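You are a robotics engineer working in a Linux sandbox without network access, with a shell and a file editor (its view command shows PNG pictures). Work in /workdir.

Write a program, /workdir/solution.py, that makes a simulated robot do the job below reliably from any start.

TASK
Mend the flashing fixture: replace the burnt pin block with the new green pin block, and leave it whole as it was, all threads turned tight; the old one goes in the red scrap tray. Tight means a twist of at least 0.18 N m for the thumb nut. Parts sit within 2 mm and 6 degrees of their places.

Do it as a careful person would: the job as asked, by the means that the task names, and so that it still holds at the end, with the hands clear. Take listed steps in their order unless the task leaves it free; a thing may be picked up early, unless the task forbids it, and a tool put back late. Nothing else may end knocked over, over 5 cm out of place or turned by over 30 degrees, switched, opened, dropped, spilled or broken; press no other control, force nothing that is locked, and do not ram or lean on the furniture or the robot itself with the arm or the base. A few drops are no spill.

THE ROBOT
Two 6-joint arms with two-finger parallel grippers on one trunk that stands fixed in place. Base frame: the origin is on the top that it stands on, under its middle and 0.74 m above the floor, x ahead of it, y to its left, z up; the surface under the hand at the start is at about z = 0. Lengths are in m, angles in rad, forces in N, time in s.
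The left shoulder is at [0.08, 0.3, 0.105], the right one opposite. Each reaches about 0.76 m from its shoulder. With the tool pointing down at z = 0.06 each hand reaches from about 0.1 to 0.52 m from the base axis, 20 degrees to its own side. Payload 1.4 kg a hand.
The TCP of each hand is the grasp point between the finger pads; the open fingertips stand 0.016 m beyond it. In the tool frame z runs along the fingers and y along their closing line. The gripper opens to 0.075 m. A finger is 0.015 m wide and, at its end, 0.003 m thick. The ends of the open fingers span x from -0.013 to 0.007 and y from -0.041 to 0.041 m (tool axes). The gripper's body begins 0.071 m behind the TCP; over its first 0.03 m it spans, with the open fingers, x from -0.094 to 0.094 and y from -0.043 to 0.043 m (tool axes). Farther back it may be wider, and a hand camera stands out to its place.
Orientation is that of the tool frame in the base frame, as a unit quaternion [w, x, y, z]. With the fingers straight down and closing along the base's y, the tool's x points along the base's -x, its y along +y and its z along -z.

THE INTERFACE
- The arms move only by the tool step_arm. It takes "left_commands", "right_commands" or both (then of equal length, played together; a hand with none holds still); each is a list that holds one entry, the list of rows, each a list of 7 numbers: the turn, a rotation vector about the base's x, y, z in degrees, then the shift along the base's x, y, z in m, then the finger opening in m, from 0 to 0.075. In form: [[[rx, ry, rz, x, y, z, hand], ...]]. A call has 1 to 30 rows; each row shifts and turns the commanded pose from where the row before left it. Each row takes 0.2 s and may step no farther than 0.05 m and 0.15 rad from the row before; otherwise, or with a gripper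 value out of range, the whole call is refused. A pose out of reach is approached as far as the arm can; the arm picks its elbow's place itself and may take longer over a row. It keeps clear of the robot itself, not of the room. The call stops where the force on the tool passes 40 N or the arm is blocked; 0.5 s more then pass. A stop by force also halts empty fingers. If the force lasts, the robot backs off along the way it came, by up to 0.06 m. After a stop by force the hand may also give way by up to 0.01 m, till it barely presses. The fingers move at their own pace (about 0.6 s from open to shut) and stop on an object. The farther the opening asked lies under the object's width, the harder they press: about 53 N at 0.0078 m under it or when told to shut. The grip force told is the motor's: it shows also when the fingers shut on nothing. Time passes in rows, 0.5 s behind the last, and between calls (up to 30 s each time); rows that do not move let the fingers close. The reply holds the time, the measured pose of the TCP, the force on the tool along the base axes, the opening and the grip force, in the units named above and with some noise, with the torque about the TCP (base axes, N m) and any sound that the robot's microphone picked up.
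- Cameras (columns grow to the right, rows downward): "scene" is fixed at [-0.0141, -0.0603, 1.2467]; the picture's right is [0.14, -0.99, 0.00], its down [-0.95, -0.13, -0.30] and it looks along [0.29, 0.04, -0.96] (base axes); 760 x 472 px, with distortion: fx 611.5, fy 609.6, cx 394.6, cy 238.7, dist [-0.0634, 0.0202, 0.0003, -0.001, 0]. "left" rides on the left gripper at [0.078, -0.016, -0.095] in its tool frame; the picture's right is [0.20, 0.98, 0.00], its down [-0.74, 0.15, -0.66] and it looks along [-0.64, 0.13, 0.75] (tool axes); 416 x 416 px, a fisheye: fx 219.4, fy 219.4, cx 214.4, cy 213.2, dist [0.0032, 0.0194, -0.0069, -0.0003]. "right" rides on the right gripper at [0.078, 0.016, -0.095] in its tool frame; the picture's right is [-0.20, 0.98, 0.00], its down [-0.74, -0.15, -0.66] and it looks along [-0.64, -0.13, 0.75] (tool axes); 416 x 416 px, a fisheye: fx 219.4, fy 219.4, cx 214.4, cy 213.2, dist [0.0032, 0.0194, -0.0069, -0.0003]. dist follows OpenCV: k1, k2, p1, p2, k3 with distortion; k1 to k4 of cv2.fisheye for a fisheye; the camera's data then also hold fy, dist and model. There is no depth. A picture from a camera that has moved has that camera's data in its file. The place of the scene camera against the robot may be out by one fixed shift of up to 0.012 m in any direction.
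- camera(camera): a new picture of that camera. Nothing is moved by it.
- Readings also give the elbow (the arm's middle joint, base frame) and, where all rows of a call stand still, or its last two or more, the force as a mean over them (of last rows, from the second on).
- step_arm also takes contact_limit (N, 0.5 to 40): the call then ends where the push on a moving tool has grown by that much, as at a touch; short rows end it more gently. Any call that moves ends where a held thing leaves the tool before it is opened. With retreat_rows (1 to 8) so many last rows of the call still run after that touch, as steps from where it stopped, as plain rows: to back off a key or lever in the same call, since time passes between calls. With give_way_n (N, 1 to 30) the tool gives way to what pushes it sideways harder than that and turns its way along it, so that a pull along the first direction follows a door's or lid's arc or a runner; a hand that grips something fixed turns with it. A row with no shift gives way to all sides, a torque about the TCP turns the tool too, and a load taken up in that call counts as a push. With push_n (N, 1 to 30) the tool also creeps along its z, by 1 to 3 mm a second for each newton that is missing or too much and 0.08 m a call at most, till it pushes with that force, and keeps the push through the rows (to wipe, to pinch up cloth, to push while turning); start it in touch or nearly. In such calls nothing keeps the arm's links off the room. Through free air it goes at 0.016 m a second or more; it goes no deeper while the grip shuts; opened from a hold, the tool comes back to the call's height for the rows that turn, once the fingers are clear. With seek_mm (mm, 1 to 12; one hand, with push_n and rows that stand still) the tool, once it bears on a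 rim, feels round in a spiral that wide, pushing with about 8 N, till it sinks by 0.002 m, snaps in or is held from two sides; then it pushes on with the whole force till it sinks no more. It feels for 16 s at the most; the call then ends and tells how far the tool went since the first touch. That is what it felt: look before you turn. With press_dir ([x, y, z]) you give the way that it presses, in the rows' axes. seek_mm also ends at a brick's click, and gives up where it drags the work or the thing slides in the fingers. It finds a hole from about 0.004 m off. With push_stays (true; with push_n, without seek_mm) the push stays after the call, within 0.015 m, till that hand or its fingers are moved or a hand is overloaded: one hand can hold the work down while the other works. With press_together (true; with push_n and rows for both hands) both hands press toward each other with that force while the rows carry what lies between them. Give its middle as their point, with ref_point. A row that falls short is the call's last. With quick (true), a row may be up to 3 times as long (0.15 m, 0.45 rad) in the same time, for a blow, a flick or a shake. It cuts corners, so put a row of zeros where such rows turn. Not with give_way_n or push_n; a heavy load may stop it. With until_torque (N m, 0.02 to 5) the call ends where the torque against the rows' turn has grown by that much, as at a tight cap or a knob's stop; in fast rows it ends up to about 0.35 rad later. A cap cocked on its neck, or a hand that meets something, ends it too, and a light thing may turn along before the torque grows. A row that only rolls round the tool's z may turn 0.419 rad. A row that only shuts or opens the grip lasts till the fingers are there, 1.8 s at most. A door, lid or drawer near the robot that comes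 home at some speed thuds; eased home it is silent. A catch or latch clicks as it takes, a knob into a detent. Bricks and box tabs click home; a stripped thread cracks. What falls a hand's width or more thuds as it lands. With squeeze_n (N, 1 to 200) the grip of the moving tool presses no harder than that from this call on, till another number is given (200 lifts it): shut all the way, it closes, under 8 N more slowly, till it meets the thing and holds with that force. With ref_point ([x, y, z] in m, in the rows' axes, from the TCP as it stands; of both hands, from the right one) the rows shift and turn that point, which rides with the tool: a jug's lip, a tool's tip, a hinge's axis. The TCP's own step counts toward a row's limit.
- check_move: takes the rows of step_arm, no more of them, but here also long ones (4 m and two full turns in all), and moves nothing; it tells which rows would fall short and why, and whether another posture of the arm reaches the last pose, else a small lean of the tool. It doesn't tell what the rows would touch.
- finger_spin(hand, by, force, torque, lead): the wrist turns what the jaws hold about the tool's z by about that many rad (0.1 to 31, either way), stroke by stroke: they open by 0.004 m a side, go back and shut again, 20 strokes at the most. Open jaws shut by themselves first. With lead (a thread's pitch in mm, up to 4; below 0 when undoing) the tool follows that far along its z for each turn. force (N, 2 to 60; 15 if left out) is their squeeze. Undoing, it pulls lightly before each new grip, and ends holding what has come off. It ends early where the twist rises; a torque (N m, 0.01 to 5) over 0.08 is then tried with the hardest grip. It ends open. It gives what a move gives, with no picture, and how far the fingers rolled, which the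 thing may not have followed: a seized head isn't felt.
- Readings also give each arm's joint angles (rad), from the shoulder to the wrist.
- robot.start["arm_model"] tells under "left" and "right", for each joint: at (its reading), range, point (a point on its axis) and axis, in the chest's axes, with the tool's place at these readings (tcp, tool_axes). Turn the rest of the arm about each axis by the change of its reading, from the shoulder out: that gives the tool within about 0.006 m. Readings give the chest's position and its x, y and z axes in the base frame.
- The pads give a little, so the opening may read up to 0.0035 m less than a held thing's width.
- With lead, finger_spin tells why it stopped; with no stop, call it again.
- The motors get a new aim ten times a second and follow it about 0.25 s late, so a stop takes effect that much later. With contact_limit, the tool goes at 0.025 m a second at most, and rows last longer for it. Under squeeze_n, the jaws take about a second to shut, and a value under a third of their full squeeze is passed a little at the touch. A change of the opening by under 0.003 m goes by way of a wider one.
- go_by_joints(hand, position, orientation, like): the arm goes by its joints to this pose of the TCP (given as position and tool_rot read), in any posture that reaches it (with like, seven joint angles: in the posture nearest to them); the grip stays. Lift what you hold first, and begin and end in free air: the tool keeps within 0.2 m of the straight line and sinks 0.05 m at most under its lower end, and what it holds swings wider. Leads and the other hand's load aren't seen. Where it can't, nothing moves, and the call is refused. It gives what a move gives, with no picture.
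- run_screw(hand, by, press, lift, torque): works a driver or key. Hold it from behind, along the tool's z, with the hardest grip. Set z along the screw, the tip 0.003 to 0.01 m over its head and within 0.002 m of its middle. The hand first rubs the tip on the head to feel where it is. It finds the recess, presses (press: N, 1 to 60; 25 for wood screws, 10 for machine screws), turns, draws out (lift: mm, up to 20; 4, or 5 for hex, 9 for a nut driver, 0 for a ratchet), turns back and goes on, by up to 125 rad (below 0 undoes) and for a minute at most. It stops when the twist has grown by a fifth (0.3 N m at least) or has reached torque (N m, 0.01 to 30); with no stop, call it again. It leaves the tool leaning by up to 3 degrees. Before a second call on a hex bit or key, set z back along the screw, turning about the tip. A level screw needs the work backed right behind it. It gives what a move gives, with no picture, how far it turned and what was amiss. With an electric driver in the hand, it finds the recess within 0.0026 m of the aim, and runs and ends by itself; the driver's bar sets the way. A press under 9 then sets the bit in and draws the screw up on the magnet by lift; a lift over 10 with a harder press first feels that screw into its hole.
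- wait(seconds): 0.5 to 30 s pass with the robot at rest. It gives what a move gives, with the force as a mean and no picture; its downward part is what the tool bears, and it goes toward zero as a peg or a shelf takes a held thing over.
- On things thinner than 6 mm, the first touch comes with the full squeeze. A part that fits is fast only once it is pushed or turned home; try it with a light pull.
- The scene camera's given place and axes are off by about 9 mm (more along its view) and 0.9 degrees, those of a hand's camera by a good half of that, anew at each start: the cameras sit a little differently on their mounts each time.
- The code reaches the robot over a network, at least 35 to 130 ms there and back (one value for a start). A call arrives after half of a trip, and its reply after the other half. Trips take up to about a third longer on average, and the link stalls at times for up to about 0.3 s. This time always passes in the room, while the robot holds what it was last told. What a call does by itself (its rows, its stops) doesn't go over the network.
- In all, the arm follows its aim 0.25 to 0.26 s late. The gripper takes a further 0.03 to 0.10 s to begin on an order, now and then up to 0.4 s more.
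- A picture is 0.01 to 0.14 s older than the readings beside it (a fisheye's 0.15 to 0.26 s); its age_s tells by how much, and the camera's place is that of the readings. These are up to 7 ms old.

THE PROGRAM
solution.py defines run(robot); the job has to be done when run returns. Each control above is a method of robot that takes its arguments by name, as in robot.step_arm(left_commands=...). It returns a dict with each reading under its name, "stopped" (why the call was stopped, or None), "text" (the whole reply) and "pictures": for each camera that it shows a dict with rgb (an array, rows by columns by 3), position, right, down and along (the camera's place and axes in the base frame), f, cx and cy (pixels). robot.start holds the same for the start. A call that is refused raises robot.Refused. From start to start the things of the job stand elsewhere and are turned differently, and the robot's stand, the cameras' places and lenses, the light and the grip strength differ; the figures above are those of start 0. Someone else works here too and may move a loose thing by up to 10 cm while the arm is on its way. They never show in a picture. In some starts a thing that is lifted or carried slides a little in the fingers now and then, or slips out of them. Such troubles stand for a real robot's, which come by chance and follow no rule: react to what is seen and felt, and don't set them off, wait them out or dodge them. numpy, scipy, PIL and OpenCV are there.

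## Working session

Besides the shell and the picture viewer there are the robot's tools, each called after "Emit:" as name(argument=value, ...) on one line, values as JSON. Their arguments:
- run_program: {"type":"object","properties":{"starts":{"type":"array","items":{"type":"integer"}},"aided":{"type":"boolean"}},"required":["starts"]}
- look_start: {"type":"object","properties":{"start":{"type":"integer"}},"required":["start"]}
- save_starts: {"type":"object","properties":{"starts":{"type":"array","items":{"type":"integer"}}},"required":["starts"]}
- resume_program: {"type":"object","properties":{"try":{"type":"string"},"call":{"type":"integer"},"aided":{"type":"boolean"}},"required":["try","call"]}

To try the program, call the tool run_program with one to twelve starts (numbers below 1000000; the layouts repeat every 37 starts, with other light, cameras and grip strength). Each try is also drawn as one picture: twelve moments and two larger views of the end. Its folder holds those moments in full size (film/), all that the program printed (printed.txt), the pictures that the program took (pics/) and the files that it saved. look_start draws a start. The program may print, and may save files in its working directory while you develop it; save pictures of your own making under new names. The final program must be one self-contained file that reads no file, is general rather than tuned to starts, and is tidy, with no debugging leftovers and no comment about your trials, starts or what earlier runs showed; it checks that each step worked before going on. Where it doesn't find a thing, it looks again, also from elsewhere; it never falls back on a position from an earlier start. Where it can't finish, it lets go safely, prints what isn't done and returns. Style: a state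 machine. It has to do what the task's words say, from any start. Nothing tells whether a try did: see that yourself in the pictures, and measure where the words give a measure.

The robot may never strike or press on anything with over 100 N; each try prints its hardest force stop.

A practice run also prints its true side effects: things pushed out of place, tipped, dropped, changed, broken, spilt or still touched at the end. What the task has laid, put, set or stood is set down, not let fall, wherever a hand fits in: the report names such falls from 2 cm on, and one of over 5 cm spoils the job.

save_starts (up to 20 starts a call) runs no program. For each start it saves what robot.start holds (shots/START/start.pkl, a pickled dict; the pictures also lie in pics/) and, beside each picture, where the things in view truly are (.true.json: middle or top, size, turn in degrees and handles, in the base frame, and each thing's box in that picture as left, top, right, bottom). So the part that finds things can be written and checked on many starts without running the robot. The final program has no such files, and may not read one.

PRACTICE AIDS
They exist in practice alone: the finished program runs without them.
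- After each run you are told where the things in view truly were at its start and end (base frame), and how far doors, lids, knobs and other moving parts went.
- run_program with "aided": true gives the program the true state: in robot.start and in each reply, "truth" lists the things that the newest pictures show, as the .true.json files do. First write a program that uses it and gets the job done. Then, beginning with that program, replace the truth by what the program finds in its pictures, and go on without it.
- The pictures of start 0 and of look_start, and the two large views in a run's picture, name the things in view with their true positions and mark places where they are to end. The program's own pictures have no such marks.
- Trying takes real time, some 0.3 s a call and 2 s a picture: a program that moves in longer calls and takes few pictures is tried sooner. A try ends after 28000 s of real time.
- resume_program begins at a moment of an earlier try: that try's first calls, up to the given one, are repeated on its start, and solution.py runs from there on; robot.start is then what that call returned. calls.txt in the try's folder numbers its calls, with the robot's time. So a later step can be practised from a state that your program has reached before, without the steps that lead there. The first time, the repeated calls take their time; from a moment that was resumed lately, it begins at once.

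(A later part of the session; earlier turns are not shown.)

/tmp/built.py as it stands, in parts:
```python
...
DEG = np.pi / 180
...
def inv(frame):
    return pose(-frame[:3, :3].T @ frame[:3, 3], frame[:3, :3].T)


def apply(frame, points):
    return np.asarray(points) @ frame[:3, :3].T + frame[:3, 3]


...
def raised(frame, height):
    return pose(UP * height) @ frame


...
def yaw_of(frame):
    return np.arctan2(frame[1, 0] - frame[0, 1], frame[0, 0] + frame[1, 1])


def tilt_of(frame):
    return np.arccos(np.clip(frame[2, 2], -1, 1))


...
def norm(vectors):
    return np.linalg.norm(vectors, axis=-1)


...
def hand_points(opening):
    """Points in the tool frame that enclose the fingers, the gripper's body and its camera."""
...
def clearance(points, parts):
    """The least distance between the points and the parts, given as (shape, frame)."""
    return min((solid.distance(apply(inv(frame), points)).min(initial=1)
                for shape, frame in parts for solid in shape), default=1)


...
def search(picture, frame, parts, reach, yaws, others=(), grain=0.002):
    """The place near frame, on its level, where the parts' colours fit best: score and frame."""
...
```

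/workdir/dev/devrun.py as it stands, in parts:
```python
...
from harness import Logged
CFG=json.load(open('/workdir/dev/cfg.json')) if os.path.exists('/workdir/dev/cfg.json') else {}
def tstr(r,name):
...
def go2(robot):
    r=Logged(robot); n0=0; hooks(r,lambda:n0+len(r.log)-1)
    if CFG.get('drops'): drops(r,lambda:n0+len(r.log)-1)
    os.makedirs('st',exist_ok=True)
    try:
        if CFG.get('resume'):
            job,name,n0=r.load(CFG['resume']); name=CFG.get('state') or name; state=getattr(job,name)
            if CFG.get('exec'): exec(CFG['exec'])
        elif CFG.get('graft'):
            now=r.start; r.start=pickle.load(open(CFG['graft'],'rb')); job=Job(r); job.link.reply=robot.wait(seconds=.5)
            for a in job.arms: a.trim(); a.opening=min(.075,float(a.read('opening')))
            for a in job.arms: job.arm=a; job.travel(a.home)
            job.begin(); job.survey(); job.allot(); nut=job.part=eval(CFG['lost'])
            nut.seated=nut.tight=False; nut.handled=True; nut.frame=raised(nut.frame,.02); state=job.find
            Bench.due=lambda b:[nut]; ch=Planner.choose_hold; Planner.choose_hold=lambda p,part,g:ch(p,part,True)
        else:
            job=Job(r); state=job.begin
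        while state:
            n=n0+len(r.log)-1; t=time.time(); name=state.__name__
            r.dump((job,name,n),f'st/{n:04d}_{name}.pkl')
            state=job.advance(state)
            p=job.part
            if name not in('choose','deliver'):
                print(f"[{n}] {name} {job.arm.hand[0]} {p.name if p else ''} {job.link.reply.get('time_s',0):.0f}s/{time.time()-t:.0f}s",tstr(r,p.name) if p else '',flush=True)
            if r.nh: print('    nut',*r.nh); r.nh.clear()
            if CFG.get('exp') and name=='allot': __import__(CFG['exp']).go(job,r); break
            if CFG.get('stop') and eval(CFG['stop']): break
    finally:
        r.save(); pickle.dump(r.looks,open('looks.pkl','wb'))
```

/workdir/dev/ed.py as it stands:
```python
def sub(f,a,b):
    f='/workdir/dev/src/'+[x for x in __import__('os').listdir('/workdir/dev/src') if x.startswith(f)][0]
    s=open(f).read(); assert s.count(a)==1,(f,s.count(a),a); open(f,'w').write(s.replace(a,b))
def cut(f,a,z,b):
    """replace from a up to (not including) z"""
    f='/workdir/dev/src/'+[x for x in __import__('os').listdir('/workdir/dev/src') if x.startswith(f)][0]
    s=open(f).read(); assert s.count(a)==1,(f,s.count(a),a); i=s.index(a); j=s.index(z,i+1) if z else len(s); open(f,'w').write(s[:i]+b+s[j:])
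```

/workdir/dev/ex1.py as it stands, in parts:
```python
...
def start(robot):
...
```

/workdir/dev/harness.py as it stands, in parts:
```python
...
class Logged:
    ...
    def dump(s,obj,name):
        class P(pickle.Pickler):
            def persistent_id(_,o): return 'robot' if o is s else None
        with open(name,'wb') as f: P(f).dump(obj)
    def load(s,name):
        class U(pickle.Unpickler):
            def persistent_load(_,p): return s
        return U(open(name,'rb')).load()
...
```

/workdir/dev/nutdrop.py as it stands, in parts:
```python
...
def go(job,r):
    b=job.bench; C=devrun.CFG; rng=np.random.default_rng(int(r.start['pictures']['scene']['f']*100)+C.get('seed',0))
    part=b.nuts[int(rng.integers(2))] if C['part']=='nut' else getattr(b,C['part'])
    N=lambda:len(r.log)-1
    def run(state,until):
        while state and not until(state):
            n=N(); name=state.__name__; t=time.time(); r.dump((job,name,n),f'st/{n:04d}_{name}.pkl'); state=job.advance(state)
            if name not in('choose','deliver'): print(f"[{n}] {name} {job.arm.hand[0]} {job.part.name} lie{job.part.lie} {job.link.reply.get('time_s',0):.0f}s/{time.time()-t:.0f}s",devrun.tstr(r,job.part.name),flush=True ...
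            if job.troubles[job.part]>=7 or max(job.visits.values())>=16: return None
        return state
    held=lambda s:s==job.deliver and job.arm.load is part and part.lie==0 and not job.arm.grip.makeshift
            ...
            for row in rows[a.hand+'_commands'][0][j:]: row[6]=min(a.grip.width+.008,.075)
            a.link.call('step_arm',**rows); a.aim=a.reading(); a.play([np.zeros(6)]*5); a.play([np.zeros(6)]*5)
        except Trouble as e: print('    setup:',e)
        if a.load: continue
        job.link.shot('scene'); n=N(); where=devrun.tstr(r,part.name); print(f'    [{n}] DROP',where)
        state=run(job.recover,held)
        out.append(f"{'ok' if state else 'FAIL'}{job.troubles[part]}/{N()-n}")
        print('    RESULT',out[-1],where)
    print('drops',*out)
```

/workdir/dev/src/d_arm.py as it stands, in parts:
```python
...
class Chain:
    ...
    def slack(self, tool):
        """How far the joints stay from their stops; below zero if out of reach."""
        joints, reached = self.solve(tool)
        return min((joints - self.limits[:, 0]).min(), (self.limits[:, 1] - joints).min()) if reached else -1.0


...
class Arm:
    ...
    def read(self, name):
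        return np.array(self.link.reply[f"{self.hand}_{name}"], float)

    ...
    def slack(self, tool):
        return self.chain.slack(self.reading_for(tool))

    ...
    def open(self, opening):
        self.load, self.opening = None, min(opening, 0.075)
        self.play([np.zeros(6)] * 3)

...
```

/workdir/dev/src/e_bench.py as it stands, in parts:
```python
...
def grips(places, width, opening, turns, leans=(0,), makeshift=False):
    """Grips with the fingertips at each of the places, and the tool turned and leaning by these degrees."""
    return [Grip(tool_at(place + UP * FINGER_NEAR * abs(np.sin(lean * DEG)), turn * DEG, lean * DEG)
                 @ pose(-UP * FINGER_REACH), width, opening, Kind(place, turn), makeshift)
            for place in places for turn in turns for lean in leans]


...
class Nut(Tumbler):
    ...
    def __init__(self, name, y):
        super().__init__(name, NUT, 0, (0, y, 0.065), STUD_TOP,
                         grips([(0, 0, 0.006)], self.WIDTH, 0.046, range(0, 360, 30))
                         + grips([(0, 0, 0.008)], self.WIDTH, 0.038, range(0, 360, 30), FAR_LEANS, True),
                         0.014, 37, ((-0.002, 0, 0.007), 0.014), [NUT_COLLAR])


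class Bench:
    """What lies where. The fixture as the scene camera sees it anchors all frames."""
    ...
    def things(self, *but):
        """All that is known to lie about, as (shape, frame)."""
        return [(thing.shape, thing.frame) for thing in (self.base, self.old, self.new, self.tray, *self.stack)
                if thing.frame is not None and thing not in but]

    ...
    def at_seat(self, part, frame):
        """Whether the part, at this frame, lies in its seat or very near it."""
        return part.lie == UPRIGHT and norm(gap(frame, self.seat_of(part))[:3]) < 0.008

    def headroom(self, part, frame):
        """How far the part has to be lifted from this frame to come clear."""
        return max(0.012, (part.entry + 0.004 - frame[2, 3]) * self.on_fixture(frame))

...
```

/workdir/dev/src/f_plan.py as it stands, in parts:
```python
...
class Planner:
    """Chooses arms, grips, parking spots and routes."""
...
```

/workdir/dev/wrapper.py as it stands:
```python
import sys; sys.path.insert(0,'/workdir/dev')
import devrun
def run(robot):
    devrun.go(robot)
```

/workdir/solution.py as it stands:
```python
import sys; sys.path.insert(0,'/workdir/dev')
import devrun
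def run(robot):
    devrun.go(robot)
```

```bash
cd /workdir/dev && python3 - <<'E'
from ed import *
sub('e_',"grips([(0, 0, 0.008)], self.WIDTH, 0.038","grips([(0, 0, 0.007)], self.WIDTH, 0.038")
s=open('devrun.py').read()
s=s.replace("""        if CFG.get('resume'):
""","""        if CFG.get('resumes'):
            def off(f):
                j=r.load(f)[0]; return abs(j.link.reply.get('time_s',0)-r.start.get('time_s',0))+100*sum(norm(a.read('position')-np.array(r.start[a.hand+'_position'])) for a in j.arms)
            job,name,n0=r.load(min(CFG['resumes'],key=off)); state=getattr(job,name); nb=Bench(); b=job.bench
            for p,q in zip([b.old,b.new,*b.stack],[nb.old,nb.new,*nb.stack]):
                if hasattr(q,'lies'):
                    lie=p.lie; p.__class__=q.__class__; p.lies=q.lies; p.lay(lie)
                else: p.grips=q.grips
            if CFG.get('single'):
                part=job.part; Bench.due=lambda _:[part]; ch=Planner.choose_hold; Planner.choose_hold=lambda p,x,g:ch(p,x,True); b.scrapped=part is not b.old
        elif CFG.get('resume'):
""")
s=s.replace("{p.name if p else ''} {job.link","{p.name if p else ''} lie{p.lie if p else ''} {job.link")
open('devrun.py','w').write(s)
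import json
json.dump({"resumes":[f"/workdir/runs/055_start{s}/st/{n:04d}_recover.pkl" for s,n in((148,117),(159,125),(162,120),(152,239),(157,182))],"single":True,"stop":"sum(job.troubles.values())>=7 or max(job.visits.values())>=14 or job.part.seated"},open('cfg.json','w'))
E
cat harness.py | head -50; ls ../runs/055_start148/st/0117* ../runs/055_start159/st/0125* ../runs/055_start162/st/0120*; sed -n '118,121p' ../runs/055_start148/calls.txt | cut -c1-100; cmp ../solution.py wrapper.py
```

```text
"""Development wrapper: logs every call, and can replay a log."""
import pickle,os
def load_log(run):
    import glob,numpy as np
    from PIL import Image
    log=pickle.load(open(run+'/log.pkl','rb')); cams=[(k['camera'],r) for n,k,r in log if n=='camera']
    fs=sorted(glob.glob(run+'/pics/*.png'),key=lambda f:int(os.path.basename(f).split('_')[0])); fs=fs[len(fs)-len(cams):]
    for f,(c,r) in zip(fs,cams):
        assert f.endswith(c+'.png'),(f,c)
        if r['pictures'][c]['rgb'] is None: r['pictures'][c]['rgb']=np.asarray(Image.open(f).convert('RGB'))
    return log
class Logged:
    def __init__(s,robot):
        s.robot=robot; s.start=robot.start; s.Refused=robot.Refused; s.log=[('start',{},robot.start)]
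    def __getattr__(s,name):
        if name.startswith('__'): raise AttributeError(name)
        def f(**k):
            r=getattr(s.robot,name)(**k); q=r
            if name=='camera':
                q=dict(r,pictures={c:dict(p,rgb=None) for c,p in r['pictures'].items()})
            s.log.append((name,k,q)); return r
        return f
    def save(s): pickle.dump(s.log,open('log.pkl','wb'))
    def truth(s,name):
        for e in s.log[::-1]:
            t=e[-1].get('truth')
            if t:
                t=[x for x in (t['things'] if isinstance(t,dict) else t) if x['name']==name and 'centre' in x]
                if t: return t
    def dump(s,obj,name):
        class P(pickle.Pickler):
            def persistent_id(_,o): return 'robot' if o is s else None
        with open(name,'wb') as f: P(f).dump(obj)
    def load(s,name):
        class U(pickle.Unpickler):
            def persistent_load(_,p): return s
        return U(open(name,'rb')).load()
class Replay:
    """Plays a log back, whatever is asked."""
    class Refused(Exception): pass
    def __init__(s,path): s.log=load_log(os.path.dirname(path)); s.start=s.log[0][2]; s.i=0
    def __getattr__(s,name):
        if name.startswith('__'): raise AttributeError(name)
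        def f(**k):
            s.i+=1; assert s.log[s.i][0]==name,(s.i,name,s.log[s.i][0]); return s.log[s.i][2]
        return f
../runs/055_start148/st/0117_recover.pkl
../runs/055_start159/st/0125_recover.pkl
../runs/055_start162/st/0120_recover.pkl
118 254.5 s step_arm
119 254.6 s camera
120 258.9 s step_arm
121 259.0 s camera
```

Emit:
resume_program(try="055_start148", call=117, aided=true)

```text
start 148: the program ran to its end; ended at 369 s after 57 calls; force stops 0; side effects: none; picture: runs/056_start148/film.png
truly, at the start (base frame, m): green pin block middle [0.375, 0.138, 0.009], turned 143.0 degrees; nest plate middle [0.35, -0.01, 0.037], turned -90.0 degrees; reference board middle [0.35, -0.01, 0.041], turned -90.0 degrees; red bridge middle [0.35, -0.01, 0.05], turned -90.0 degrees; thumb nut middle [0.35, 0.046, 0.066], turned -90.0 degrees; thumb nut middle [0.35, -0.066, 0.066], turned -90.0 degrees; burnt pin block middle [0.35, -0.01, 0.027], turned -90.0 degrees; red scrap tray top [0.369, -0.185, 0.004], turned -98.0 degrees; white plug middle [0.401, 0.291, 0.005], turned -90.0 degrees; blue plug middle [0.398, 0.345, 0.005], turned -90.0 degrees; white plug middle [0.401, 0.245, 0.005], turned -90.0 degrees; blue plug middle [0.397, 0.391, 0.005], turned -90.0 degrees; red scrap tray middle [0.369, -0.185, 0.014], turned -98.0 degrees; white lead middle [0.279, 0.268, 0.002]; blue lead middle [0.279, 0.368, 0.002]; docked watch head middle [0.519, 0.42, 0.051], turned -20.0 degrees
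truly, at the end (base frame, m): green pin block middle [0.375, 0.138, 0.009], turned 143.0 degrees; nest plate middle [0.35, -0.01, 0.037], turned -90.0 degrees; reference board middle [0.35, -0.01, 0.041], turned -90.0 degrees; red bridge middle [0.35, -0.01, 0.05], turned -90.0 degrees; thumb nut middle [0.35, 0.046, 0.072], turned -65.0 degrees; thumb nut middle [0.35, -0.066, 0.066], turned -90.0 degrees; burnt pin block middle [0.35, -0.01, 0.027], turned -90.0 degrees; red scrap tray top [0.369, -0.185, 0.004], turned -98.0 degrees; red scrap tray middle [0.369, -0.185, 0.014], turned -98.0 degrees; white plug middle [0.402, 0.245, 0.005], turned -90.0 degrees; white lead middle [0.279, 0.269, 0.002]; fixture leaflet middle [0.615, -0.011, 0.133], turned -84.0 degrees; white plug middle [0.401, 0.291, 0.005], turned -90.0 degrees; blue plug middle [0.398, 0.345, 0.005], turned -90.0 degrees; blue lead middle [0.279, 0.368, 0.002]; blue plug middle [0.397, 0.391, 0.005], turned -90.0 degrees
```

Emit:
resume_program(try="055_start159", call=125, aided=true)

```text
start 159: the program ran to its end; ended at 472 s after 124 calls; force stops 0; side effects: none; picture: runs/057_start159/film.png
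truly, at the start (base frame, m): green pin block middle [0.451, 0.178, 0.009], turned -25.0 degrees; nest plate middle [0.35, 0.04, 0.037], turned -90.0 degrees; reference board middle [0.35, 0.04, 0.041], turned -90.0 degrees; red bridge middle [0.35, 0.04, 0.05], turned -90.0 degrees; thumb nut middle [0.35, 0.096, 0.066], turned -90.0 degrees; thumb nut middle [0.35, -0.016, 0.066], turned -90.0 degrees; burnt pin block middle [0.35, 0.04, 0.027], turned -90.0 degrees; red scrap tray top [0.371, -0.193, 0.004], turned -53.0 degrees; white plug middle [0.401, 0.295, 0.005], turned -90.0 degrees; white plug middle [0.401, 0.341, 0.005], turned -90.0 degrees; blue plug middle [0.398, 0.395, 0.005], turned -90.0 degrees; red scrap tray middle [0.371, -0.193, 0.014], turned -53.0 degrees; white lead middle [0.279, 0.318, 0.002]; blue plug middle [0.397, 0.441, 0.005], turned -90.0 degrees; blue lead middle [0.279, 0.418, 0.002]; docked watch head middle [0.519, 0.47, 0.051], turned -20.0 degrees
truly, at the end (base frame, m): green pin block middle [0.451, 0.178, 0.009], turned -25.0 degrees; nest plate middle [0.35, 0.04, 0.037], turned -90.0 degrees; reference board middle [0.35, 0.04, 0.041], turned -90.0 degrees; red bridge middle [0.35, 0.04, 0.05], turned -90.0 degrees; thumb nut middle [0.35, 0.096, 0.072], turned 166.0 degrees; thumb nut middle [0.35, -0.016, 0.066], turned -90.0 degrees; burnt pin block middle [0.35, 0.04, 0.027], turned -90.0 degrees; red scrap tray top [0.371, -0.193, 0.004], turned -53.0 degrees; red scrap tray middle [0.371, -0.193, 0.014], turned -53.0 degrees; white plug middle [0.401, 0.295, 0.005], turned -90.0 degrees; white lead middle [0.279, 0.318, 0.002]; white plug middle [0.401, 0.341, 0.005], turned -90.0 degrees; fixture leaflet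 middle [0.637, 0.034, 0.133], turned -86.0 degrees; blue plug middle [0.398, 0.395, 0.005], turned -90.0 degrees; blue lead middle [0.279, 0.418, 0.002]; docked watch head middle [0.519, 0.47, 0.051], turned -20.0 degrees
the left thumb nut does not show clearly in the fingers
the left thumb nut does not show clearly in the fingers
the left thumb nut does not show clearly in the fingers
the left thumb nut does not show clearly in the fingers
```

```bash
cd /workdir/dev && python3 - <<'E'
s=open('nutdrop.py').read()
s=s.replace("""    part=b.nuts""","""    if isinstance(C['part'],list):
        import os,re
        m=re.search(r'start(\\d+)',os.getcwd()); i=int(m.group(1)) if m else int(rng.integers(1000))
        C['part']=C['part'][i%len(C['part'])]; print('    PART',C['part'],os.getcwd())
    part=b.nuts""")
s=s.replace("print('drops',*out)","print('drops',C['part'],*out)")
s=s.replace("if job.troubles[job.part]>=7 or max(job.visits.values())>=16: return None","if job.troubles[job.part]>=6 or max(job.visits.values())>=14: return None")
open('nutdrop.py','w').write(s)
import json
json.dump({"exp":"nutdrop","part":["board","bridge","plate","old","board","bridge","new","board","bridge","old","new","plate"],"count":10,"secs":650},open('cfg.json','w'))
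E
```

```text
(no output)
```

Emit:
run_program(starts=[168,169,170,171,172,173,174,175,176,177,178,179], aided=true)

```text
start 168: the program ran to its end; ended at 619 s after 311 calls; force stops 0; side effects: none; picture: runs/058_start168/film.png
truly, at the start (base frame, m): green pin block middle [0.358, 0.212, 0.009], turned -161.0 degrees; nest plate middle [0.35, 0.04, 0.037], turned -90.0 degrees; reference board middle [0.35, 0.04, 0.041], turned -90.0 degrees; red bridge middle [0.35, 0.04, 0.05], turned -90.0 degrees; thumb nut middle [0.35, 0.096, 0.066], turned -90.0 degrees; thumb nut middle [0.35, -0.016, 0.066], turned -90.0 degrees; burnt pin block middle [0.35, 0.04, 0.027], turned -90.0 degrees; red scrap tray top [0.436, -0.168, 0.004], turned -118.0 degrees; white plug middle [0.401, 0.295, 0.005], turned -90.0 degrees; white plug middle [0.401, 0.341, 0.005], turned -90.0 degrees; blue plug middle [0.398, 0.395, 0.005], turned -90.0 degrees; white lead middle [0.279, 0.318, 0.002]; red scrap tray middle [0.436, -0.168, 0.014], turned -118.0 degrees; blue plug middle [0.397, 0.441, 0.005], turned -90.0 degrees; blue lead middle [0.279, 0.418, 0.002]; docked watch head middle [0.519, 0.47, 0.051], turned -20.0 degrees
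truly, at the end (base frame, m): green pin block middle [0.358, 0.212, 0.009], turned -161.0 degrees; nest plate middle [0.35, 0.04, 0.037], turned -90.0 degrees; reference board middle [0.359, 0.038, 0.043], turned -91.0 degrees; red bridge middle [0.18, 0.038, 0.01], turned -90.0 degrees; thumb nut middle [0.515, -0.135, 0.013], turned -91.0 degrees; thumb nut middle [0.276, -0.073, 0.007], turned -85.0 degrees; burnt pin block middle [0.35, 0.04, 0.027], turned -90.0 degrees; red scrap tray top [0.436, -0.168, 0.004], turned -118.0 degrees; red scrap tray middle [0.436, -0.168, 0.014], turned -118.0 degrees; fixture leaflet middle [0.645, -0.028, 0.133], turned -94.0 degrees; white lead middle [0.279, 0.318, 0.002]; blue lead middle [0.279, 0.418, 0.002]; blue plug middle [0.397, 0.441, 0.005], turned -90.0 degrees
choose, reference board: no hand can take the reference board to where it has to go
choose, reference board: no hand can take the reference board to where it has to go
choose, reference board: no hand can take the reference board to where it has to go
drops board ok0/23 ok1/45 FAIL6/14

start 169: the program ran to its end; ended at 410 s after 183 calls; force stops 0; side effects: none; picture: runs/058_start169/film.png
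truly, at the start (base frame, m): green pin block middle [0.42, -0.108, 0.009], turned 40.0 degrees; nest plate middle [0.3, -0.01, 0.037], turned -90.0 degrees; reference board middle [0.3, -0.01, 0.041], turned -90.0 degrees; red bridge middle [0.3, -0.01, 0.05], turned -90.0 degrees; thumb nut middle [0.3, 0.046, 0.066], turned -90.0 degrees; thumb nut middle [0.3, -0.066, 0.066], turned -90.0 degrees; red scrap tray top [0.345, -0.241, 0.004], turned -90.0 degrees; white plug middle [0.351, 0.291, 0.005], turned -90.0 degrees; blue plug middle [0.348, 0.345, 0.005], turned -90.0 degrees; white plug middle [0.351, 0.245, 0.005], turned -90.0 degrees; red scrap tray middle [0.345, -0.241, 0.014], turned -90.0 degrees; docked watch head middle [0.469, 0.42, 0.051], turned -20.0 degrees; blue plug middle [0.347, 0.391, 0.005], turned -90.0 degrees; red plug middle [0.348, 0.445, 0.005], turned -90.0 degrees; white lead middle [0.229, 0.268, 0.002]; blue lead middle [0.229, 0.368, 0.002]
truly, at the end (base frame, m): green pin block middle [0.42, -0.108, 0.009], turned 40.0 degrees; nest plate middle [0.3, -0.01, 0.037], turned -90.0 degrees; reference board middle [0.3, -0.01, 0.041], turned -90.0 degrees; red bridge middle [0.38, -0.009, 0.011], turned -83.0 degrees; thumb nut middle [0.285, 0.13, 0.007], turned -74.0 degrees; thumb nut middle [0.181, -0.119, 0.007], turned -72.0 degrees; red scrap tray top [0.345, -0.241, 0.004], turned -90.0 degrees; white plug middle [0.351, 0.291, 0.005], turned -90.0 degrees; blue plug middle [0.348, 0.345, 0.005], turned -90.0 degrees; docked watch head middle [0.469, 0.42, 0.051], turned -20.0 degrees; white plug middle [0.351, 0.245, 0.005], turned -90.0 degrees; blue plug middle [0.347, 0.391, 0.005], turned -90.0 degrees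; red plug middle [0.348, 0.445, 0.005], turned -90.0 degrees; docked watch head middle [0.469, 0.512, 0.051], turned -20.0 degrees; white lead middle [0.229, 0.268, 0.002]; red scrap tray middle [0.345, -0.241, 0.014], turned -90.0 degrees
choose, red bridge: no hand can take the red bridge to where it has to go
choose, red bridge: no hand can take the red bridge to where it has to go
choose, red bridge: no hand can take the red bridge to where it has to go
drops bridge FAIL6/18

start 170: the program ran to its end; ended at 518 s after 254 calls; force stops 0; side effects: none; picture: runs/058_start170/film.png
truly, at the start (base frame, m): green pin block middle [0.361, 0.174, 0.009], turned 103.0 degrees; nest plate middle [0.3, 0.04, 0.037], turned -90.0 degrees; reference board middle [0.3, 0.04, 0.041], turned -90.0 degrees; red bridge middle [0.3, 0.04, 0.05], turned -90.0 degrees; thumb nut middle [0.3, 0.096, 0.066], turned -90.0 degrees; thumb nut middle [0.3, -0.016, 0.066], turned -90.0 degrees; red scrap tray top [0.288, -0.173, 0.004], turned -86.0 degrees; white plug middle [0.351, 0.295, 0.005], turned -90.0 degrees; white plug middle [0.351, 0.341, 0.005], turned -90.0 degrees; blue plug middle [0.348, 0.395, 0.005], turned -90.0 degrees; blue plug middle [0.347, 0.441, 0.005], turned -90.0 degrees; docked watch head middle [0.469, 0.47, 0.051], turned -20.0 degrees; red scrap tray middle [0.288, -0.173, 0.014], turned -86.0 degrees; white lead middle [0.229, 0.318, 0.002]; red plug middle [0.348, 0.495, 0.005], turned -90.0 degrees; blue lead middle [0.229, 0.418, 0.002]
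truly, at the end (base frame, m): green pin block middle [0.361, 0.174, 0.009], turned 103.0 degrees; nest plate middle [0.299, 0.033, 0.073], turned -90.0 degrees; reference board middle [0.164, -0.071, 0.004], turned -89.0 degrees; red bridge middle [0.263, 0.193, 0.01], turned -150.0 degrees; thumb nut middle [0.149, 0.139, 0.007], turned -63.0 degrees; thumb nut middle [0.221, -0.074, 0.007], turned 49.0 degrees; burnt pin block middle [0.3, 0.04, 0.027], turned -90.0 degrees; red scrap tray top [0.288, -0.173, 0.004], turned -86.0 degrees; red scrap tray middle [0.288, -0.173, 0.014], turned -86.0 degrees; fixture leaflet middle [0.515, 0.036, 0.133], turned -94.0 degrees; white plug middle [0.351, 0.295, 0.005], turned -90.0 degrees; white lead middle [0.229, 0.318, 0.002]; white plug middle [0.351, 0.341, 0.005], turned -90.0 degrees; blue plug middle [0.348, 0.395, 0.005], turned -90.0 degrees; blue lead middle [0.229, 0.418, 0.002]; blue plug middle [0.347, 0.441, 0.005], turned -90.0 degrees
choose, nest plate: no hand can take the nest plate to where it has to go
choose, nest plate: no hand can take the nest plate to where it has to go
choose, nest plate: no hand can take the nest plate to where it has to go
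drops plate FAIL6/20

start 171: the program ran to its end; ended at 848 s after 428 calls; force stops 0; side effects: none; picture: runs/058_start171/film.png
truly, at the start (base frame, m): green pin block middle [0.385, 0.045, 0.009], turned 153.0 degrees; nest plate middle [0.3, 0.04, 0.037], turned -90.0 degrees; reference board middle [0.3, 0.04, 0.041], turned -90.0 degrees; red bridge middle [0.3, 0.04, 0.05], turned -90.0 degrees; thumb nut middle [0.3, 0.096, 0.066], turned -90.0 degrees; thumb nut middle [0.3, -0.016, 0.066], turned -90.0 degrees; burnt pin block middle [0.3, 0.04, 0.027], turned -90.0 degrees; red scrap tray top [0.287, -0.167, 0.004], turned -121.0 degrees; white plug middle [0.351, 0.295, 0.005], turned -90.0 degrees; white plug middle [0.351, 0.341, 0.005], turned -90.0 degrees; blue plug middle [0.348, 0.395, 0.005], turned -90.0 degrees; blue plug middle [0.347, 0.441, 0.005], turned -90.0 degrees; docked watch head middle [0.469, 0.47, 0.051], turned -20.0 degrees; red scrap tray middle [0.287, -0.167, 0.014], turned -121.0 degrees; white lead middle [0.229, 0.318, 0.002]; red plug middle [0.348, 0.495, 0.005], turned -90.0 degrees
truly, at the end (base frame, m): 
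grasp, burnt pin block: the fingers have missed it
grasp, burnt pin block: the fingers have missed it
grasp, burnt pin block: the fingers have missed it
drops old ok0/19 ok0/15 FAIL6/118

start 172: the program ran to its end; ended at 761 s after 323 calls; force stops 0; side effects: none; picture: runs/058_start172/film.png
truly, at the start (base frame, m): green pin block middle [0.26, -0.153, 0.009], turned 73.0 degrees; nest plate middle [0.35, -0.06, 0.037], turned -90.0 degrees; reference board middle [0.35, -0.06, 0.041], turned -90.0 degrees; red bridge middle [0.35, -0.06, 0.05], turned -90.0 degrees; thumb nut middle [0.35, -0.004, 0.066], turned -90.0 degrees; thumb nut middle [0.35, -0.116, 0.066], turned -90.0 degrees; burnt pin block middle [0.35, -0.06, 0.027], turned -90.0 degrees; red scrap tray top [0.375, -0.287, 0.004], turned -81.0 degrees; blue plug middle [0.398, 0.295, 0.005], turned -90.0 degrees; blue plug middle [0.397, 0.341, 0.005], turned -90.0 degrees; red scrap tray middle [0.375, -0.287, 0.014], turned -81.0 degrees; white plug middle [0.401, 0.241, 0.005], turned -90.0 degrees; red plug middle [0.398, 0.395, 0.005], turned -90.0 degrees; white plug middle [0.401, 0.195, 0.005], turned -90.0 degrees; docked watch head middle [0.519, 0.37, 0.051], turned -20.0 degrees; blue lead middle [0.279, 0.318, 0.002]
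truly, at the end (base frame, m): green pin block middle [0.26, -0.153, 0.009], turned 73.0 degrees; nest plate middle [0.35, -0.06, 0.037], turned -90.0 degrees; reference board middle [0.336, -0.083, 0.044], turned -7.0 degrees; red bridge middle [0.181, -0.063, 0.01], turned -90.0 degrees; thumb nut middle [0.421, -0.173, 0.007], turned -10.0 degrees; thumb nut middle [0.321, -0.202, 0.007], turned -63.0 degrees; burnt pin block middle [0.35, -0.06, 0.027], turned -90.0 degrees; red scrap tray top [0.375, -0.287, 0.004], turned -81.0 degrees; blue plug middle [0.398, 0.295, 0.005], turned -90.0 degrees; blue plug middle [0.397, 0.341, 0.005], turned -90.0 degrees; white plug middle [0.401, 0.241, 0.005], turned -90.0 degrees; red plug middle [0.398, 0.395, 0.005], turned -90.0 degrees; white plug middle [0.401, 0.195, 0.005], turned -90.0 degrees; docked watch head middle [0.519, 0.37, 0.051], turned -20.0 degrees; blue lead middle [0.279, 0.318, 0.002]; white lead middle [0.279, 0.218, 0.002]
pick, reference board: it does not show under the hand
pick, reference board: it does not show under the hand
pick, reference board: it does not show under the hand
drops board FAIL4/109

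start 173: the program ran to its end; ended at 1005 s after 407 calls; force stops 0; side effects: none; picture: runs/058_start173/film.png
truly, at the start (base frame, m): green pin block middle [0.349, 0.192, 0.009], turned -41.0 degrees; nest plate middle [0.3, 0.04, 0.037], turned -90.0 degrees; reference board middle [0.3, 0.04, 0.041], turned -90.0 degrees; red bridge middle [0.3, 0.04, 0.05], turned -90.0 degrees; thumb nut middle [0.3, 0.096, 0.066], turned -90.0 degrees; thumb nut middle [0.3, -0.016, 0.066], turned -90.0 degrees; red scrap tray top [0.302, -0.142, 0.004], turned -74.0 degrees; white plug middle [0.351, 0.295, 0.005], turned -90.0 degrees; white plug middle [0.351, 0.341, 0.005], turned -90.0 degrees; blue plug middle [0.348, 0.395, 0.005], turned -90.0 degrees; blue plug middle [0.347, 0.441, 0.005], turned -90.0 degrees; docked watch head middle [0.469, 0.47, 0.051], turned -20.0 degrees; white lead middle [0.229, 0.318, 0.002]; red scrap tray middle [0.302, -0.142, 0.014], turned -74.0 degrees; red plug middle [0.348, 0.495, 0.005], turned -90.0 degrees; blue lead middle [0.229, 0.418, 0.002]
truly, at the end (base frame, m): green pin block middle [0.349, 0.192, 0.009], turned -41.0 degrees; nest plate middle [0.3, 0.04, 0.037], turned -90.0 degrees; reference board middle [0.3, 0.04, 0.041], turned -90.0 degrees; red bridge middle [0.169, 0.026, 0.011], turned -126.0 degrees; thumb nut middle [0.207, 0.229, 0.007], turned -66.0 degrees; thumb nut middle [0.25, 0.147, 0.007], turned 91.0 degrees; red scrap tray top [0.302, -0.142, 0.004], turned -74.0 degrees; white plug middle [0.351, 0.295, 0.005], turned -90.0 degrees; white plug middle [0.351, 0.341, 0.005], turned -90.0 degrees; blue plug middle [0.348, 0.395, 0.005], turned -90.0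 degrees; blue plug middle [0.347, 0.441, 0.005], turned -90.0 degrees; docked watch head middle [0.469, 0.47, 0.051], turned -20.0 degrees; white lead middle [0.229, 0.318, 0.002]; red scrap tray middle [0.302, -0.142, 0.014], turned -74.0 degrees; red plug middle [0.348, 0.495, 0.005], turned -90.0 degrees; blue lead middle [0.229, 0.418, 0.002]
drops bridge FAIL0/227

start 174: the program ran to its end; ended at 700 s after 384 calls; force stops 0; side effects: none; picture: runs/058_start174/film.png
truly, at the start (base frame, m): green pin block middle [0.389, 0.223, 0.009], turned -6.0 degrees; nest plate middle [0.35, 0.04, 0.037], turned -90.0 degrees; reference board middle [0.35, 0.04, 0.041], turned -90.0 degrees; red bridge middle [0.35, 0.04, 0.05], turned -90.0 degrees; thumb nut middle [0.35, 0.096, 0.066], turned -90.0 degrees; thumb nut middle [0.35, -0.016, 0.066], turned -90.0 degrees; burnt pin block middle [0.35, 0.04, 0.027], turned -90.0 degrees; red scrap tray top [0.352, -0.157, 0.004], turned -124.0 degrees; white plug middle [0.401, 0.295, 0.005], turned -90.0 degrees; white plug middle [0.401, 0.341, 0.005], turned -90.0 degrees; blue plug middle [0.398, 0.395, 0.005], turned -90.0 degrees; white lead middle [0.279, 0.318, 0.002]; blue plug middle [0.397, 0.441, 0.005], turned -90.0 degrees; red scrap tray middle [0.352, -0.157, 0.014], turned -124.0 degrees; blue lead middle [0.279, 0.418, 0.002]; docked watch head middle [0.519, 0.47, 0.051], turned -20.0 degrees
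truly, at the end (base frame, m): green pin block middle [0.35, 0.037, 0.03], turned -90.0 degrees; nest plate middle [0.248, 0.041, 0.003], turned -90.0 degrees; reference board middle [0.276, 0.168, 0.004], turned -89.0 degrees; red bridge middle [0.178, 0.041, 0.01], turned -90.0 degrees; thumb nut middle [0.331, 0.181, 0.007], turned -63.0 degrees; thumb nut middle [0.279, -0.067, 0.007], turned 41.0 degrees; burnt pin block middle [0.358, -0.156, 0.013], turned -125.0 degrees; red scrap tray top [0.352, -0.157, 0.004], turned -124.0 degrees; red scrap tray middle [0.352, -0.157, 0.014], turned -124.0 degrees; fixture leaflet middle [0.61, -0.11, 0.133], turned -102.0 degrees; white plug middle [0.401, 0.295, 0.005], turned -90.0 degrees; white lead middle [0.279, 0.318, 0.002]; white plug middle [0.401, 0.341, 0.005], turned -90.0 degrees; blue plug middle [0.398, 0.395, 0.005], turned -90.0 degrees; blue lead middle [0.279, 0.418, 0.002]
choose, green pin block: no hand can take the green pin block to where it has to go
choose, green pin block: no hand can take the green pin block to where it has to go
choose, green pin block: no hand can take the green pin block to where it has to go
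drops new ok0/19 ok0/17 ok0/14 FAIL6/20

start 175: the program ran to its end; ended at 545 s after 265 calls; force stops 0; side effects: none; picture: runs/058_start175/film.png
truly, at the start (base frame, m): green pin block middle [0.22, -0.092, 0.009], turned -149.0 degrees; nest plate middle [0.3, 0.04, 0.037], turned -90.0 degrees; reference board middle [0.3, 0.04, 0.041], turned -90.0 degrees; red bridge middle [0.3, 0.04, 0.05], turned -90.0 degrees; thumb nut middle [0.3, 0.096, 0.066], turned -90.0 degrees; thumb nut middle [0.3, -0.016, 0.066], turned -90.0 degrees; red scrap tray top [0.341, -0.127, 0.004], turned -76.0 degrees; white plug middle [0.351, 0.295, 0.005], turned -90.0 degrees; white plug middle [0.351, 0.341, 0.005], turned -90.0 degrees; blue plug middle [0.348, 0.395, 0.005], turned -90.0 degrees; blue plug middle [0.347, 0.441, 0.005], turned -90.0 degrees; docked watch head middle [0.469, 0.47, 0.051], turned -20.0 degrees; white lead middle [0.229, 0.318, 0.002]; red scrap tray middle [0.341, -0.127, 0.014], turned -76.0 degrees; red plug middle [0.348, 0.495, 0.005], turned -90.0 degrees; blue lead middle [0.229, 0.418, 0.002]
truly, at the end (base frame, m): green pin block middle [0.22, -0.092, 0.009], turned -149.0 degrees; nest plate middle [0.3, 0.04, 0.037], turned -90.0 degrees; reference board middle [0.262, 0.066, 0.03], turned -79.0 degrees; red bridge middle [0.294, 0.182, 0.01], turned 0.0 degrees; thumb nut middle [0.295, 0.24, 0.007], turned -72.0 degrees; thumb nut middle [0.157, -0.066, 0.007], turned -70.0 degrees; burnt pin block middle [0.3, 0.04, 0.027], turned -90.0 degrees; red scrap tray top [0.341, -0.127, 0.004], turned -76.0 degrees; red scrap tray middle [0.341, -0.127, 0.014], turned -76.0 degrees; white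 lead middle [0.229, 0.318, 0.002]; white plug middle [0.351, 0.295, 0.005], turned -90.0 degrees; white plug middle [0.351, 0.341, 0.005], turned -90.0 degrees; blue plug middle [0.348, 0.395, 0.005], turned -90.0 degrees; blue lead middle [0.229, 0.418, 0.002]; blue plug middle [0.347, 0.441, 0.005], turned -90.0 degrees; fixture leaflet middle [0.587, 0.015, 0.133], turned -81.0 degrees
choose, reference board: no hand can take the reference board to where it has to go
choose, reference board: no hand can take the reference board to where it has to go
choose, reference board: no hand can take the reference board to where it has to go
drops board ok0/23 ok0/20 FAIL6/16

start 176: the program ran to its end; ended at 528 s after 232 calls; force stops 0; side effects: none; picture: runs/058_start176/film.png
truly, at the start (base frame, m): green pin block middle [0.113, 0.046, 0.009], turned 147.0 degrees; nest plate middle [0.3, -0.01, 0.037], turned -90.0 degrees; reference board middle [0.3, -0.01, 0.041], turned -90.0 degrees; red bridge middle [0.3, -0.01, 0.05], turned -90.0 degrees; thumb nut middle [0.3, 0.046, 0.066], turned -90.0 degrees; thumb nut middle [0.3, -0.066, 0.066], turned -90.0 degrees; red scrap tray top [0.316, -0.235, 0.004], turned -51.0 degrees; white plug middle [0.351, 0.291, 0.005], turned -90.0 degrees; blue plug middle [0.348, 0.345, 0.005], turned -90.0 degrees; white plug middle [0.351, 0.245, 0.005], turned -90.0 degrees; docked watch head middle [0.469, 0.42, 0.051], turned -20.0 degrees; blue plug middle [0.347, 0.391, 0.005], turned -90.0 degrees; red scrap tray middle [0.316, -0.235, 0.014], turned -51.0 degrees; red plug middle [0.348, 0.445, 0.005], turned -90.0 degrees; white lead middle [0.229, 0.268, 0.002]; blue lead middle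 [0.229, 0.368, 0.002]
truly, at the end (base frame, m): green pin block middle [0.113, 0.046, 0.009], turned 147.0 degrees; nest plate middle [0.3, -0.01, 0.037], turned -90.0 degrees; reference board middle [0.3, -0.01, 0.041], turned -90.0 degrees; red bridge middle [0.454, -0.036, 0.011], turned -105.0 degrees; thumb nut middle [0.297, 0.137, 0.007], turned 86.0 degrees; thumb nut middle [0.371, -0.126, 0.007], turned -77.0 degrees; burnt pin block middle [0.3, -0.01, 0.027], turned -90.0 degrees; red scrap tray top [0.316, -0.235, 0.004], turned -51.0 degrees; white plug middle [0.351, 0.291, 0.005], turned -90.0 degrees; blue plug middle [0.348, 0.345, 0.005], turned -90.0 degrees; white plug middle [0.351, 0.245, 0.005], turned -90.0 degrees; docked watch head middle [0.469, 0.42, 0.051], turned -20.0 degrees; blue plug middle [0.347, 0.391, 0.005], turned -90.0 degrees; red scrap tray middle [0.316, -0.235, 0.014], turned -51.0 degrees; red plug middle [0.348, 0.445, 0.005], turned -90.0 degrees; white lead middle [0.229, 0.268, 0.002]
pick, red bridge: it does not show under the hand
drops bridge FAIL1/78

start 177: the program ran to its end; ended at 619 s after 315 calls; force stops 0; side effects: none; picture: runs/058_start177/film.png
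truly, at the start (base frame, m): green pin block middle [0.402, 0.236, 0.009], turned 0.0 degrees; nest plate middle [0.3, 0.04, 0.037], turned -90.0 degrees; reference board middle [0.3, 0.04, 0.041], turned -90.0 degrees; red bridge middle [0.3, 0.04, 0.05], turned -90.0 degrees; thumb nut middle [0.3, 0.096, 0.066], turned -90.0 degrees; thumb nut middle [0.3, -0.016, 0.066], turned -90.0 degrees; burnt pin block middle [0.3, 0.04, 0.027], turned -90.0 degrees; red scrap tray top [0.297, -0.188, 0.004], turned -84.0 degrees; white plug middle [0.351, 0.295, 0.005], turned -90.0 degrees; white plug middle [0.351, 0.341, 0.005], turned -90.0 degrees; blue plug middle [0.348, 0.395, 0.005], turned -90.0 degrees; red scrap tray middle [0.297, -0.188, 0.014], turned -84.0 degrees; blue plug middle [0.347, 0.441, 0.005], turned -90.0 degrees; docked watch head middle [0.469, 0.47, 0.051], turned -20.0 degrees; white lead middle [0.229, 0.318, 0.002]; red plug middle [0.348, 0.495, 0.005], turned -90.0 degrees
truly, at the end (base frame, m): green pin block middle [0.402, 0.236, 0.009], turned 0.0 degrees; nest plate middle [0.201, 0.035, 0.003], turned -91.0 degrees; reference board middle [0.234, -0.077, 0.004], turned -90.0 degrees; red bridge middle [0.27, 0.179, 0.01], turned -149.0 degrees; thumb nut middle [0.353, 0.164, 0.007], turned -68.0 degrees; thumb nut middle [0.174, -0.087, 0.007], turned -74.0 degrees; burnt pin block middle [0.317, 0.067, 0.032], turned -86.0 degrees; red scrap tray top [0.297, -0.188, 0.004], turned -84.0 degrees; white plug middle [0.351, 0.295, 0.005], turned -90.0 degrees; white plug middle [0.351, 0.341, 0.005], turned -90.0 degrees; blue plug middle [0.348, 0.395, 0.005], turned -90.0 degrees; blue plug middle [0.347, 0.441, 0.005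], turned -90.0 degrees; docked watch head middle [0.469, 0.47, 0.051], turned -20.0 degrees; white lead middle [0.229, 0.318, 0.002]; fixture leaflet middle [0.545, -0.054, 0.133], turned -78.0 degrees; red scrap tray middle [0.297, -0.188, 0.014], turned -84.0 degrees
choose, burnt pin block: no hand can take the burnt pin block to where it has to go
choose, burnt pin block: no hand can take the burnt pin block to where it has to go
choose, burnt pin block: no hand can take the burnt pin block to where it has to go
drops old ok0/20 ok0/18 ok0/17 FAIL6/12

start 178: the program ran to its end; ended at 748 s after 401 calls; force stops 0; side effects: none; picture: runs/058_start178/film.png
truly, at the start (base frame, m): green pin block middle [0.413, 0.167, 0.009], turned -119.0 degrees; nest plate middle [0.3, 0.04, 0.037], turned -90.0 degrees; reference board middle [0.3, 0.04, 0.041], turned -90.0 degrees; red bridge middle [0.3, 0.04, 0.05], turned -90.0 degrees; thumb nut middle [0.3, 0.096, 0.066], turned -90.0 degrees; thumb nut middle [0.3, -0.016, 0.066], turned -90.0 degrees; burnt pin block middle [0.3, 0.04, 0.027], turned -90.0 degrees; red scrap tray top [0.288, -0.183, 0.004], turned -54.0 degrees; white plug middle [0.351, 0.295, 0.005], turned -90.0 degrees; white plug middle [0.351, 0.341, 0.005], turned -90.0 degrees; blue plug middle [0.348, 0.395, 0.005], turned -90.0 degrees; blue plug middle [0.347, 0.441, 0.005], turned -90.0 degrees; red scrap tray middle [0.288, -0.183, 0.014], turned -54.0 degrees; docked watch head middle [0.469, 0.47, 0.051], turned -20.0 degrees; white lead middle [0.229, 0.318, 0.002]; red plug middle [0.348, 0.495, 0.005], turned -90.0 degrees
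truly, at the end (base frame, m): green pin block middle [0.3, 0.04, 0.027], turned -90.0 degrees; nest plate middle [0.202, 0.04, 0.003], turned -91.0 degrees; reference board middle [0.217, -0.086, 0.004], turned -90.0 degrees; red bridge middle [0.283, 0.181, 0.01], turned 0.0 degrees; thumb nut middle [0.173, 0.15, 0.007], turned -66.0 degrees; thumb nut middle [0.362, -0.097, 0.007], turned -117.0 degrees; burnt pin block middle [0.29, -0.185, 0.013], turned -145.0 degrees; red scrap tray top [0.288, -0.183, 0.004], turned -55.0 degrees; red scrap tray middle [0.288, -0.183, 0.014], turned -55.0 degrees; white plug middle [0.351, 0.295, 0.005], turned -90.0 degrees; fixture leaflet middle [0.601, 0.007, 0.133], turned -94.0 degrees; white lead middle [0.229, 0.318, 0.002]; white plug middle [0.351, 0.341, 0.005], turned -90.0 degrees; blue plug middle [0.348, 0.395, 0.005], turned -90.0 degrees; blue lead middle [0.229, 0.418, 0.002]; blue plug middle [0.347, 0.441, 0.005], turned -90.0 degrees
choose, green pin block: no hand can take the green pin block to where it has to go
choose, green pin block: no hand can take the green pin block to where it has to go
choose, green pin block: no hand can take the green pin block to where it has to go
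drops new ok0/21 ok1/27 ok0/15 ok0/18 FAIL6/21

start 179: the program ran to its end; ended at 536 s after 272 calls; force stops 0; side effects: none; picture: runs/058_start179/film.png
truly, at the start (base frame, m): green pin block middle [0.416, 0.134, 0.009], turned 29.0 degrees; nest plate middle [0.3, 0.04, 0.037], turned -90.0 degrees; reference board middle [0.3, 0.04, 0.041], turned -90.0 degrees; red bridge middle [0.3, 0.04, 0.05], turned -90.0 degrees; thumb nut middle [0.3, 0.096, 0.066], turned -90.0 degrees; thumb nut middle [0.3, -0.016, 0.066], turned -90.0 degrees; burnt pin block middle [0.3, 0.04, 0.027], turned -90.0 degrees; red scrap tray top [0.263, -0.184, 0.004], turned -111.0 degrees; white plug middle [0.351, 0.295, 0.005], turned -90.0 degrees; white plug middle [0.351, 0.341, 0.005], turned -90.0 degrees; blue plug middle [0.348, 0.395, 0.005], turned -90.0 degrees; blue plug middle [0.347, 0.441, 0.005], turned -90.0 degrees; docked watch head middle [0.469, 0.47, 0.051], turned -20.0 degrees; red scrap tray middle [0.263, -0.184, 0.014], turned -111.0 degrees; white lead middle [0.229, 0.318, 0.002]; red plug middle [0.348, 0.495, 0.005], turned -90.0 degrees
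truly, at the end (base frame, m): green pin block middle [0.416, 0.134, 0.009], turned 29.0 degrees; nest plate middle [0.299, 0.036, 0.073], turned -90.0 degrees; reference board middle [0.222, -0.071, 0.004], turned -60.0 degrees; red bridge middle [0.293, 0.179, 0.01], turned 0.0 degrees; thumb nut middle [0.18, 0.15, 0.007], turned -65.0 degrees; thumb nut middle [0.32, -0.099, 0.007], turned -61.0 degrees; burnt pin block middle [0.3, 0.04, 0.027], turned -90.0 degrees; red scrap tray top [0.263, -0.184, 0.004], turned -111.0 degrees; red scrap tray middle [0.263, -0.184, 0.014], turned -111.0 degrees; fixture leaflet middle [0.597, -0.002, 0.133], turned -92.0 degrees; white plug middle [0.351, 0.295, 0.005], turned -90.0 degrees; white lead middle [0.229, 0.318, 0.002]; white plug middle [0.351, 0.341, 0.005], turned -90.0 degrees
choose, nest plate: no hand can take the nest plate to where it has to go
choose, nest plate: no hand can take the nest plate to where it has to go
choose, nest plate: no hand can take the nest plate to where it has to go
drops plate ok0/43 FAIL6/18
```

```bash
cd /workdir/dev && cat > t31.py <<'E'
"""t31.py RUN... : why no grip serves at the last choose"""
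from lib import *
from harness import *
from collections import Counter
for run in sys.argv[1:]:
    log=pickle.load(open(f'../runs/{run}/log.pkl','rb'))
    class R: start=log[0][2]; Refused=Exception
    tr=open(f'../runs/{run}/trace.txt').read().splitlines(); drop=[l for l in tr if 'DROP' in l][-1]; n0=int(drop.split('[')[1].split(']')[0])
    print('==',run,drop.strip())
    f=sorted(glob.glob(f'../runs/{run}/st/*_choose.pkl'))[-1]
    job,_,n=Logged(R).load(f); b=job.bench; p=job.part
    rel=inv(b.base.frame)@p.frame
    print('  ',n,p.name,'lie',p.lie,'rel',rel[:3,3]*1000,f'yaw {yaw_of(rel)/DEG:.0f} tilt {tilt_of(rel)/DEG:.0f}','base',b.base.frame[:2,3]*1000,'at_seat',b.at_seat(p,p.frame))
    why=Counter()
    for a in job.arms:
        for g in p.grips:
            tool=p.frame@g.tool; pts=apply(tool,hand_points(g.opening))
            w=('across' if -a.side*tool[1,3]>.11 else 'slack' if a.slack(tool)<DEG else 'slackup' if a.slack(raised(tool,b.headroom(p,p.frame)))<-2*DEG else 'room' if clearance(pts,b.things(p))<.002 else 'ok')
            why[w,g.makeshift]+=1
    print('  ',dict(why))
E
python3 t31.py 058_start{168,169,170,171,172,173,174,175,176,177,178,179}
```

```text
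== 058_start168 [297] DROP [359.0, 38.0, 43.0] y-91.0 t11
   311 reference board lie 0 rel [ 8.8  -1.71 41.2 ] yaw -1 tilt 9 base [372.71  39.07] at_seat False
   {('slack', False): 6, ('room', False): 6, ('room', True): 17, ('slack', True): 7}
== 058_start169 [165] DROP [380.0, -9.0, 11.0] y-83.0 t90
   183 red bridge lie 0 rel [60.99 -2.63 12.72] yaw 5 tilt 36 base [283.57 -22.7 ] at_seat False
   {('slack', False): 12, ('slack', True): 8}
== 058_start170 [234] DROP [299.0, 33.0, 73.0] y-90.0 t0
   254 nest plate lie 0 rel [38.02 -5.96  0.  ] yaw -0 tilt 0 base [308.77  21.32] at_seat False
   {('slack', False): 6, ('room', False): 4, ('slack', True): 4, ('room', True): 3, ('slackup', False): 2, ('slackup', True): 1}
== 058_start171 [310] DROP [300.0, 40.0, 27.0] y-90.0 t0
   411 burnt pin block lie 0 rel [-4.2   3.35 19.23] yaw -0 tilt 1 base [303.51  60.89] at_seat True
   {('ok', False): 20, ('slack', False): 20}
== 058_start172 [214] DROP [335.0, -81.0, 44.0] y-8.0 t180
   322 reference board lie 0 rel [ 1.03 -0.6  37.  ] yaw -1 tilt 0 base [357.66 -59.42] at_seat True
   {('slack', False): 8, ('room', False): 4, ('slack', True): 12, ('room', True): 12}
== 058_start173 [180] DROP [169.0, 26.0, 11.0] y-126.0 t90
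   405 red bridge lie 0 rel [-130.74  -12.75    0.  ] yaw -37 tilt 0 base [291.74  38.  ] at_seat False
   {('ok', False): 8, ('slack', False): 4, ('slack', True): 3, ('ok', True): 5}
== 058_start174 [364] DROP [350.0, 37.0, 30.0] y-90.0 t7
   384 green pin block lie 0 rel [  5.78 -11.14   5.17] yaw 7 tilt 15 base [345.02  45.58] at_seat False
   {('room', False): 21, ('slack', False): 19}
== 058_start175 [249] DROP [262.0, 66.0, 30.0] y-79.0 t45
   265 reference board lie 0 rel [-28.82  14.54   9.11] yaw 7 tilt 34 base [304.15  18.07] at_seat False
   {('slack', False): 9, ('room', False): 3, ('room', True): 8, ('slack', True): 16}
== 058_start176 [154] DROP [454.0, -36.0, 11.0] y-105.0 t90
   230 red bridge lie 0 rel [145.55 -23.38   0.  ] yaw -11 tilt 0 base [299.98 -28.68] at_seat False
   {('ok', False): 3, ('slack', False): 9, ('slack', True): 6, ('ok', True): 2}
== 058_start177 [303] DROP [317.0, 67.0, 32.0] y-86.0 t13
   315 burnt pin block lie 0 rel [26.88 27.88  8.79] yaw 5 tilt 16 base [300.03  51.09] at_seat False
   {('room', False): 14, ('slack', False): 26}
== 058_start178 [380] DROP [300.0, 40.0, 27.0] y-90.0 t0
   401 green pin block lie 0 rel [7.6  4.04 5.64] yaw -1 tilt 14 base [299.24  46.71] at_seat False
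   {('room', False): 22, ('slack', False): 18}
== 058_start179 [254] DROP [299.0, 36.0, 73.0] y-90.0 t0
   272 nest plate lie 0 rel [13.94  0.82 14.04] yaw 0 tilt 22 base [307.82  35.29] at_seat False
   {('slack', False): 6, ('room', False): 6, ('slack', True): 4, ('room', True): 4}
```

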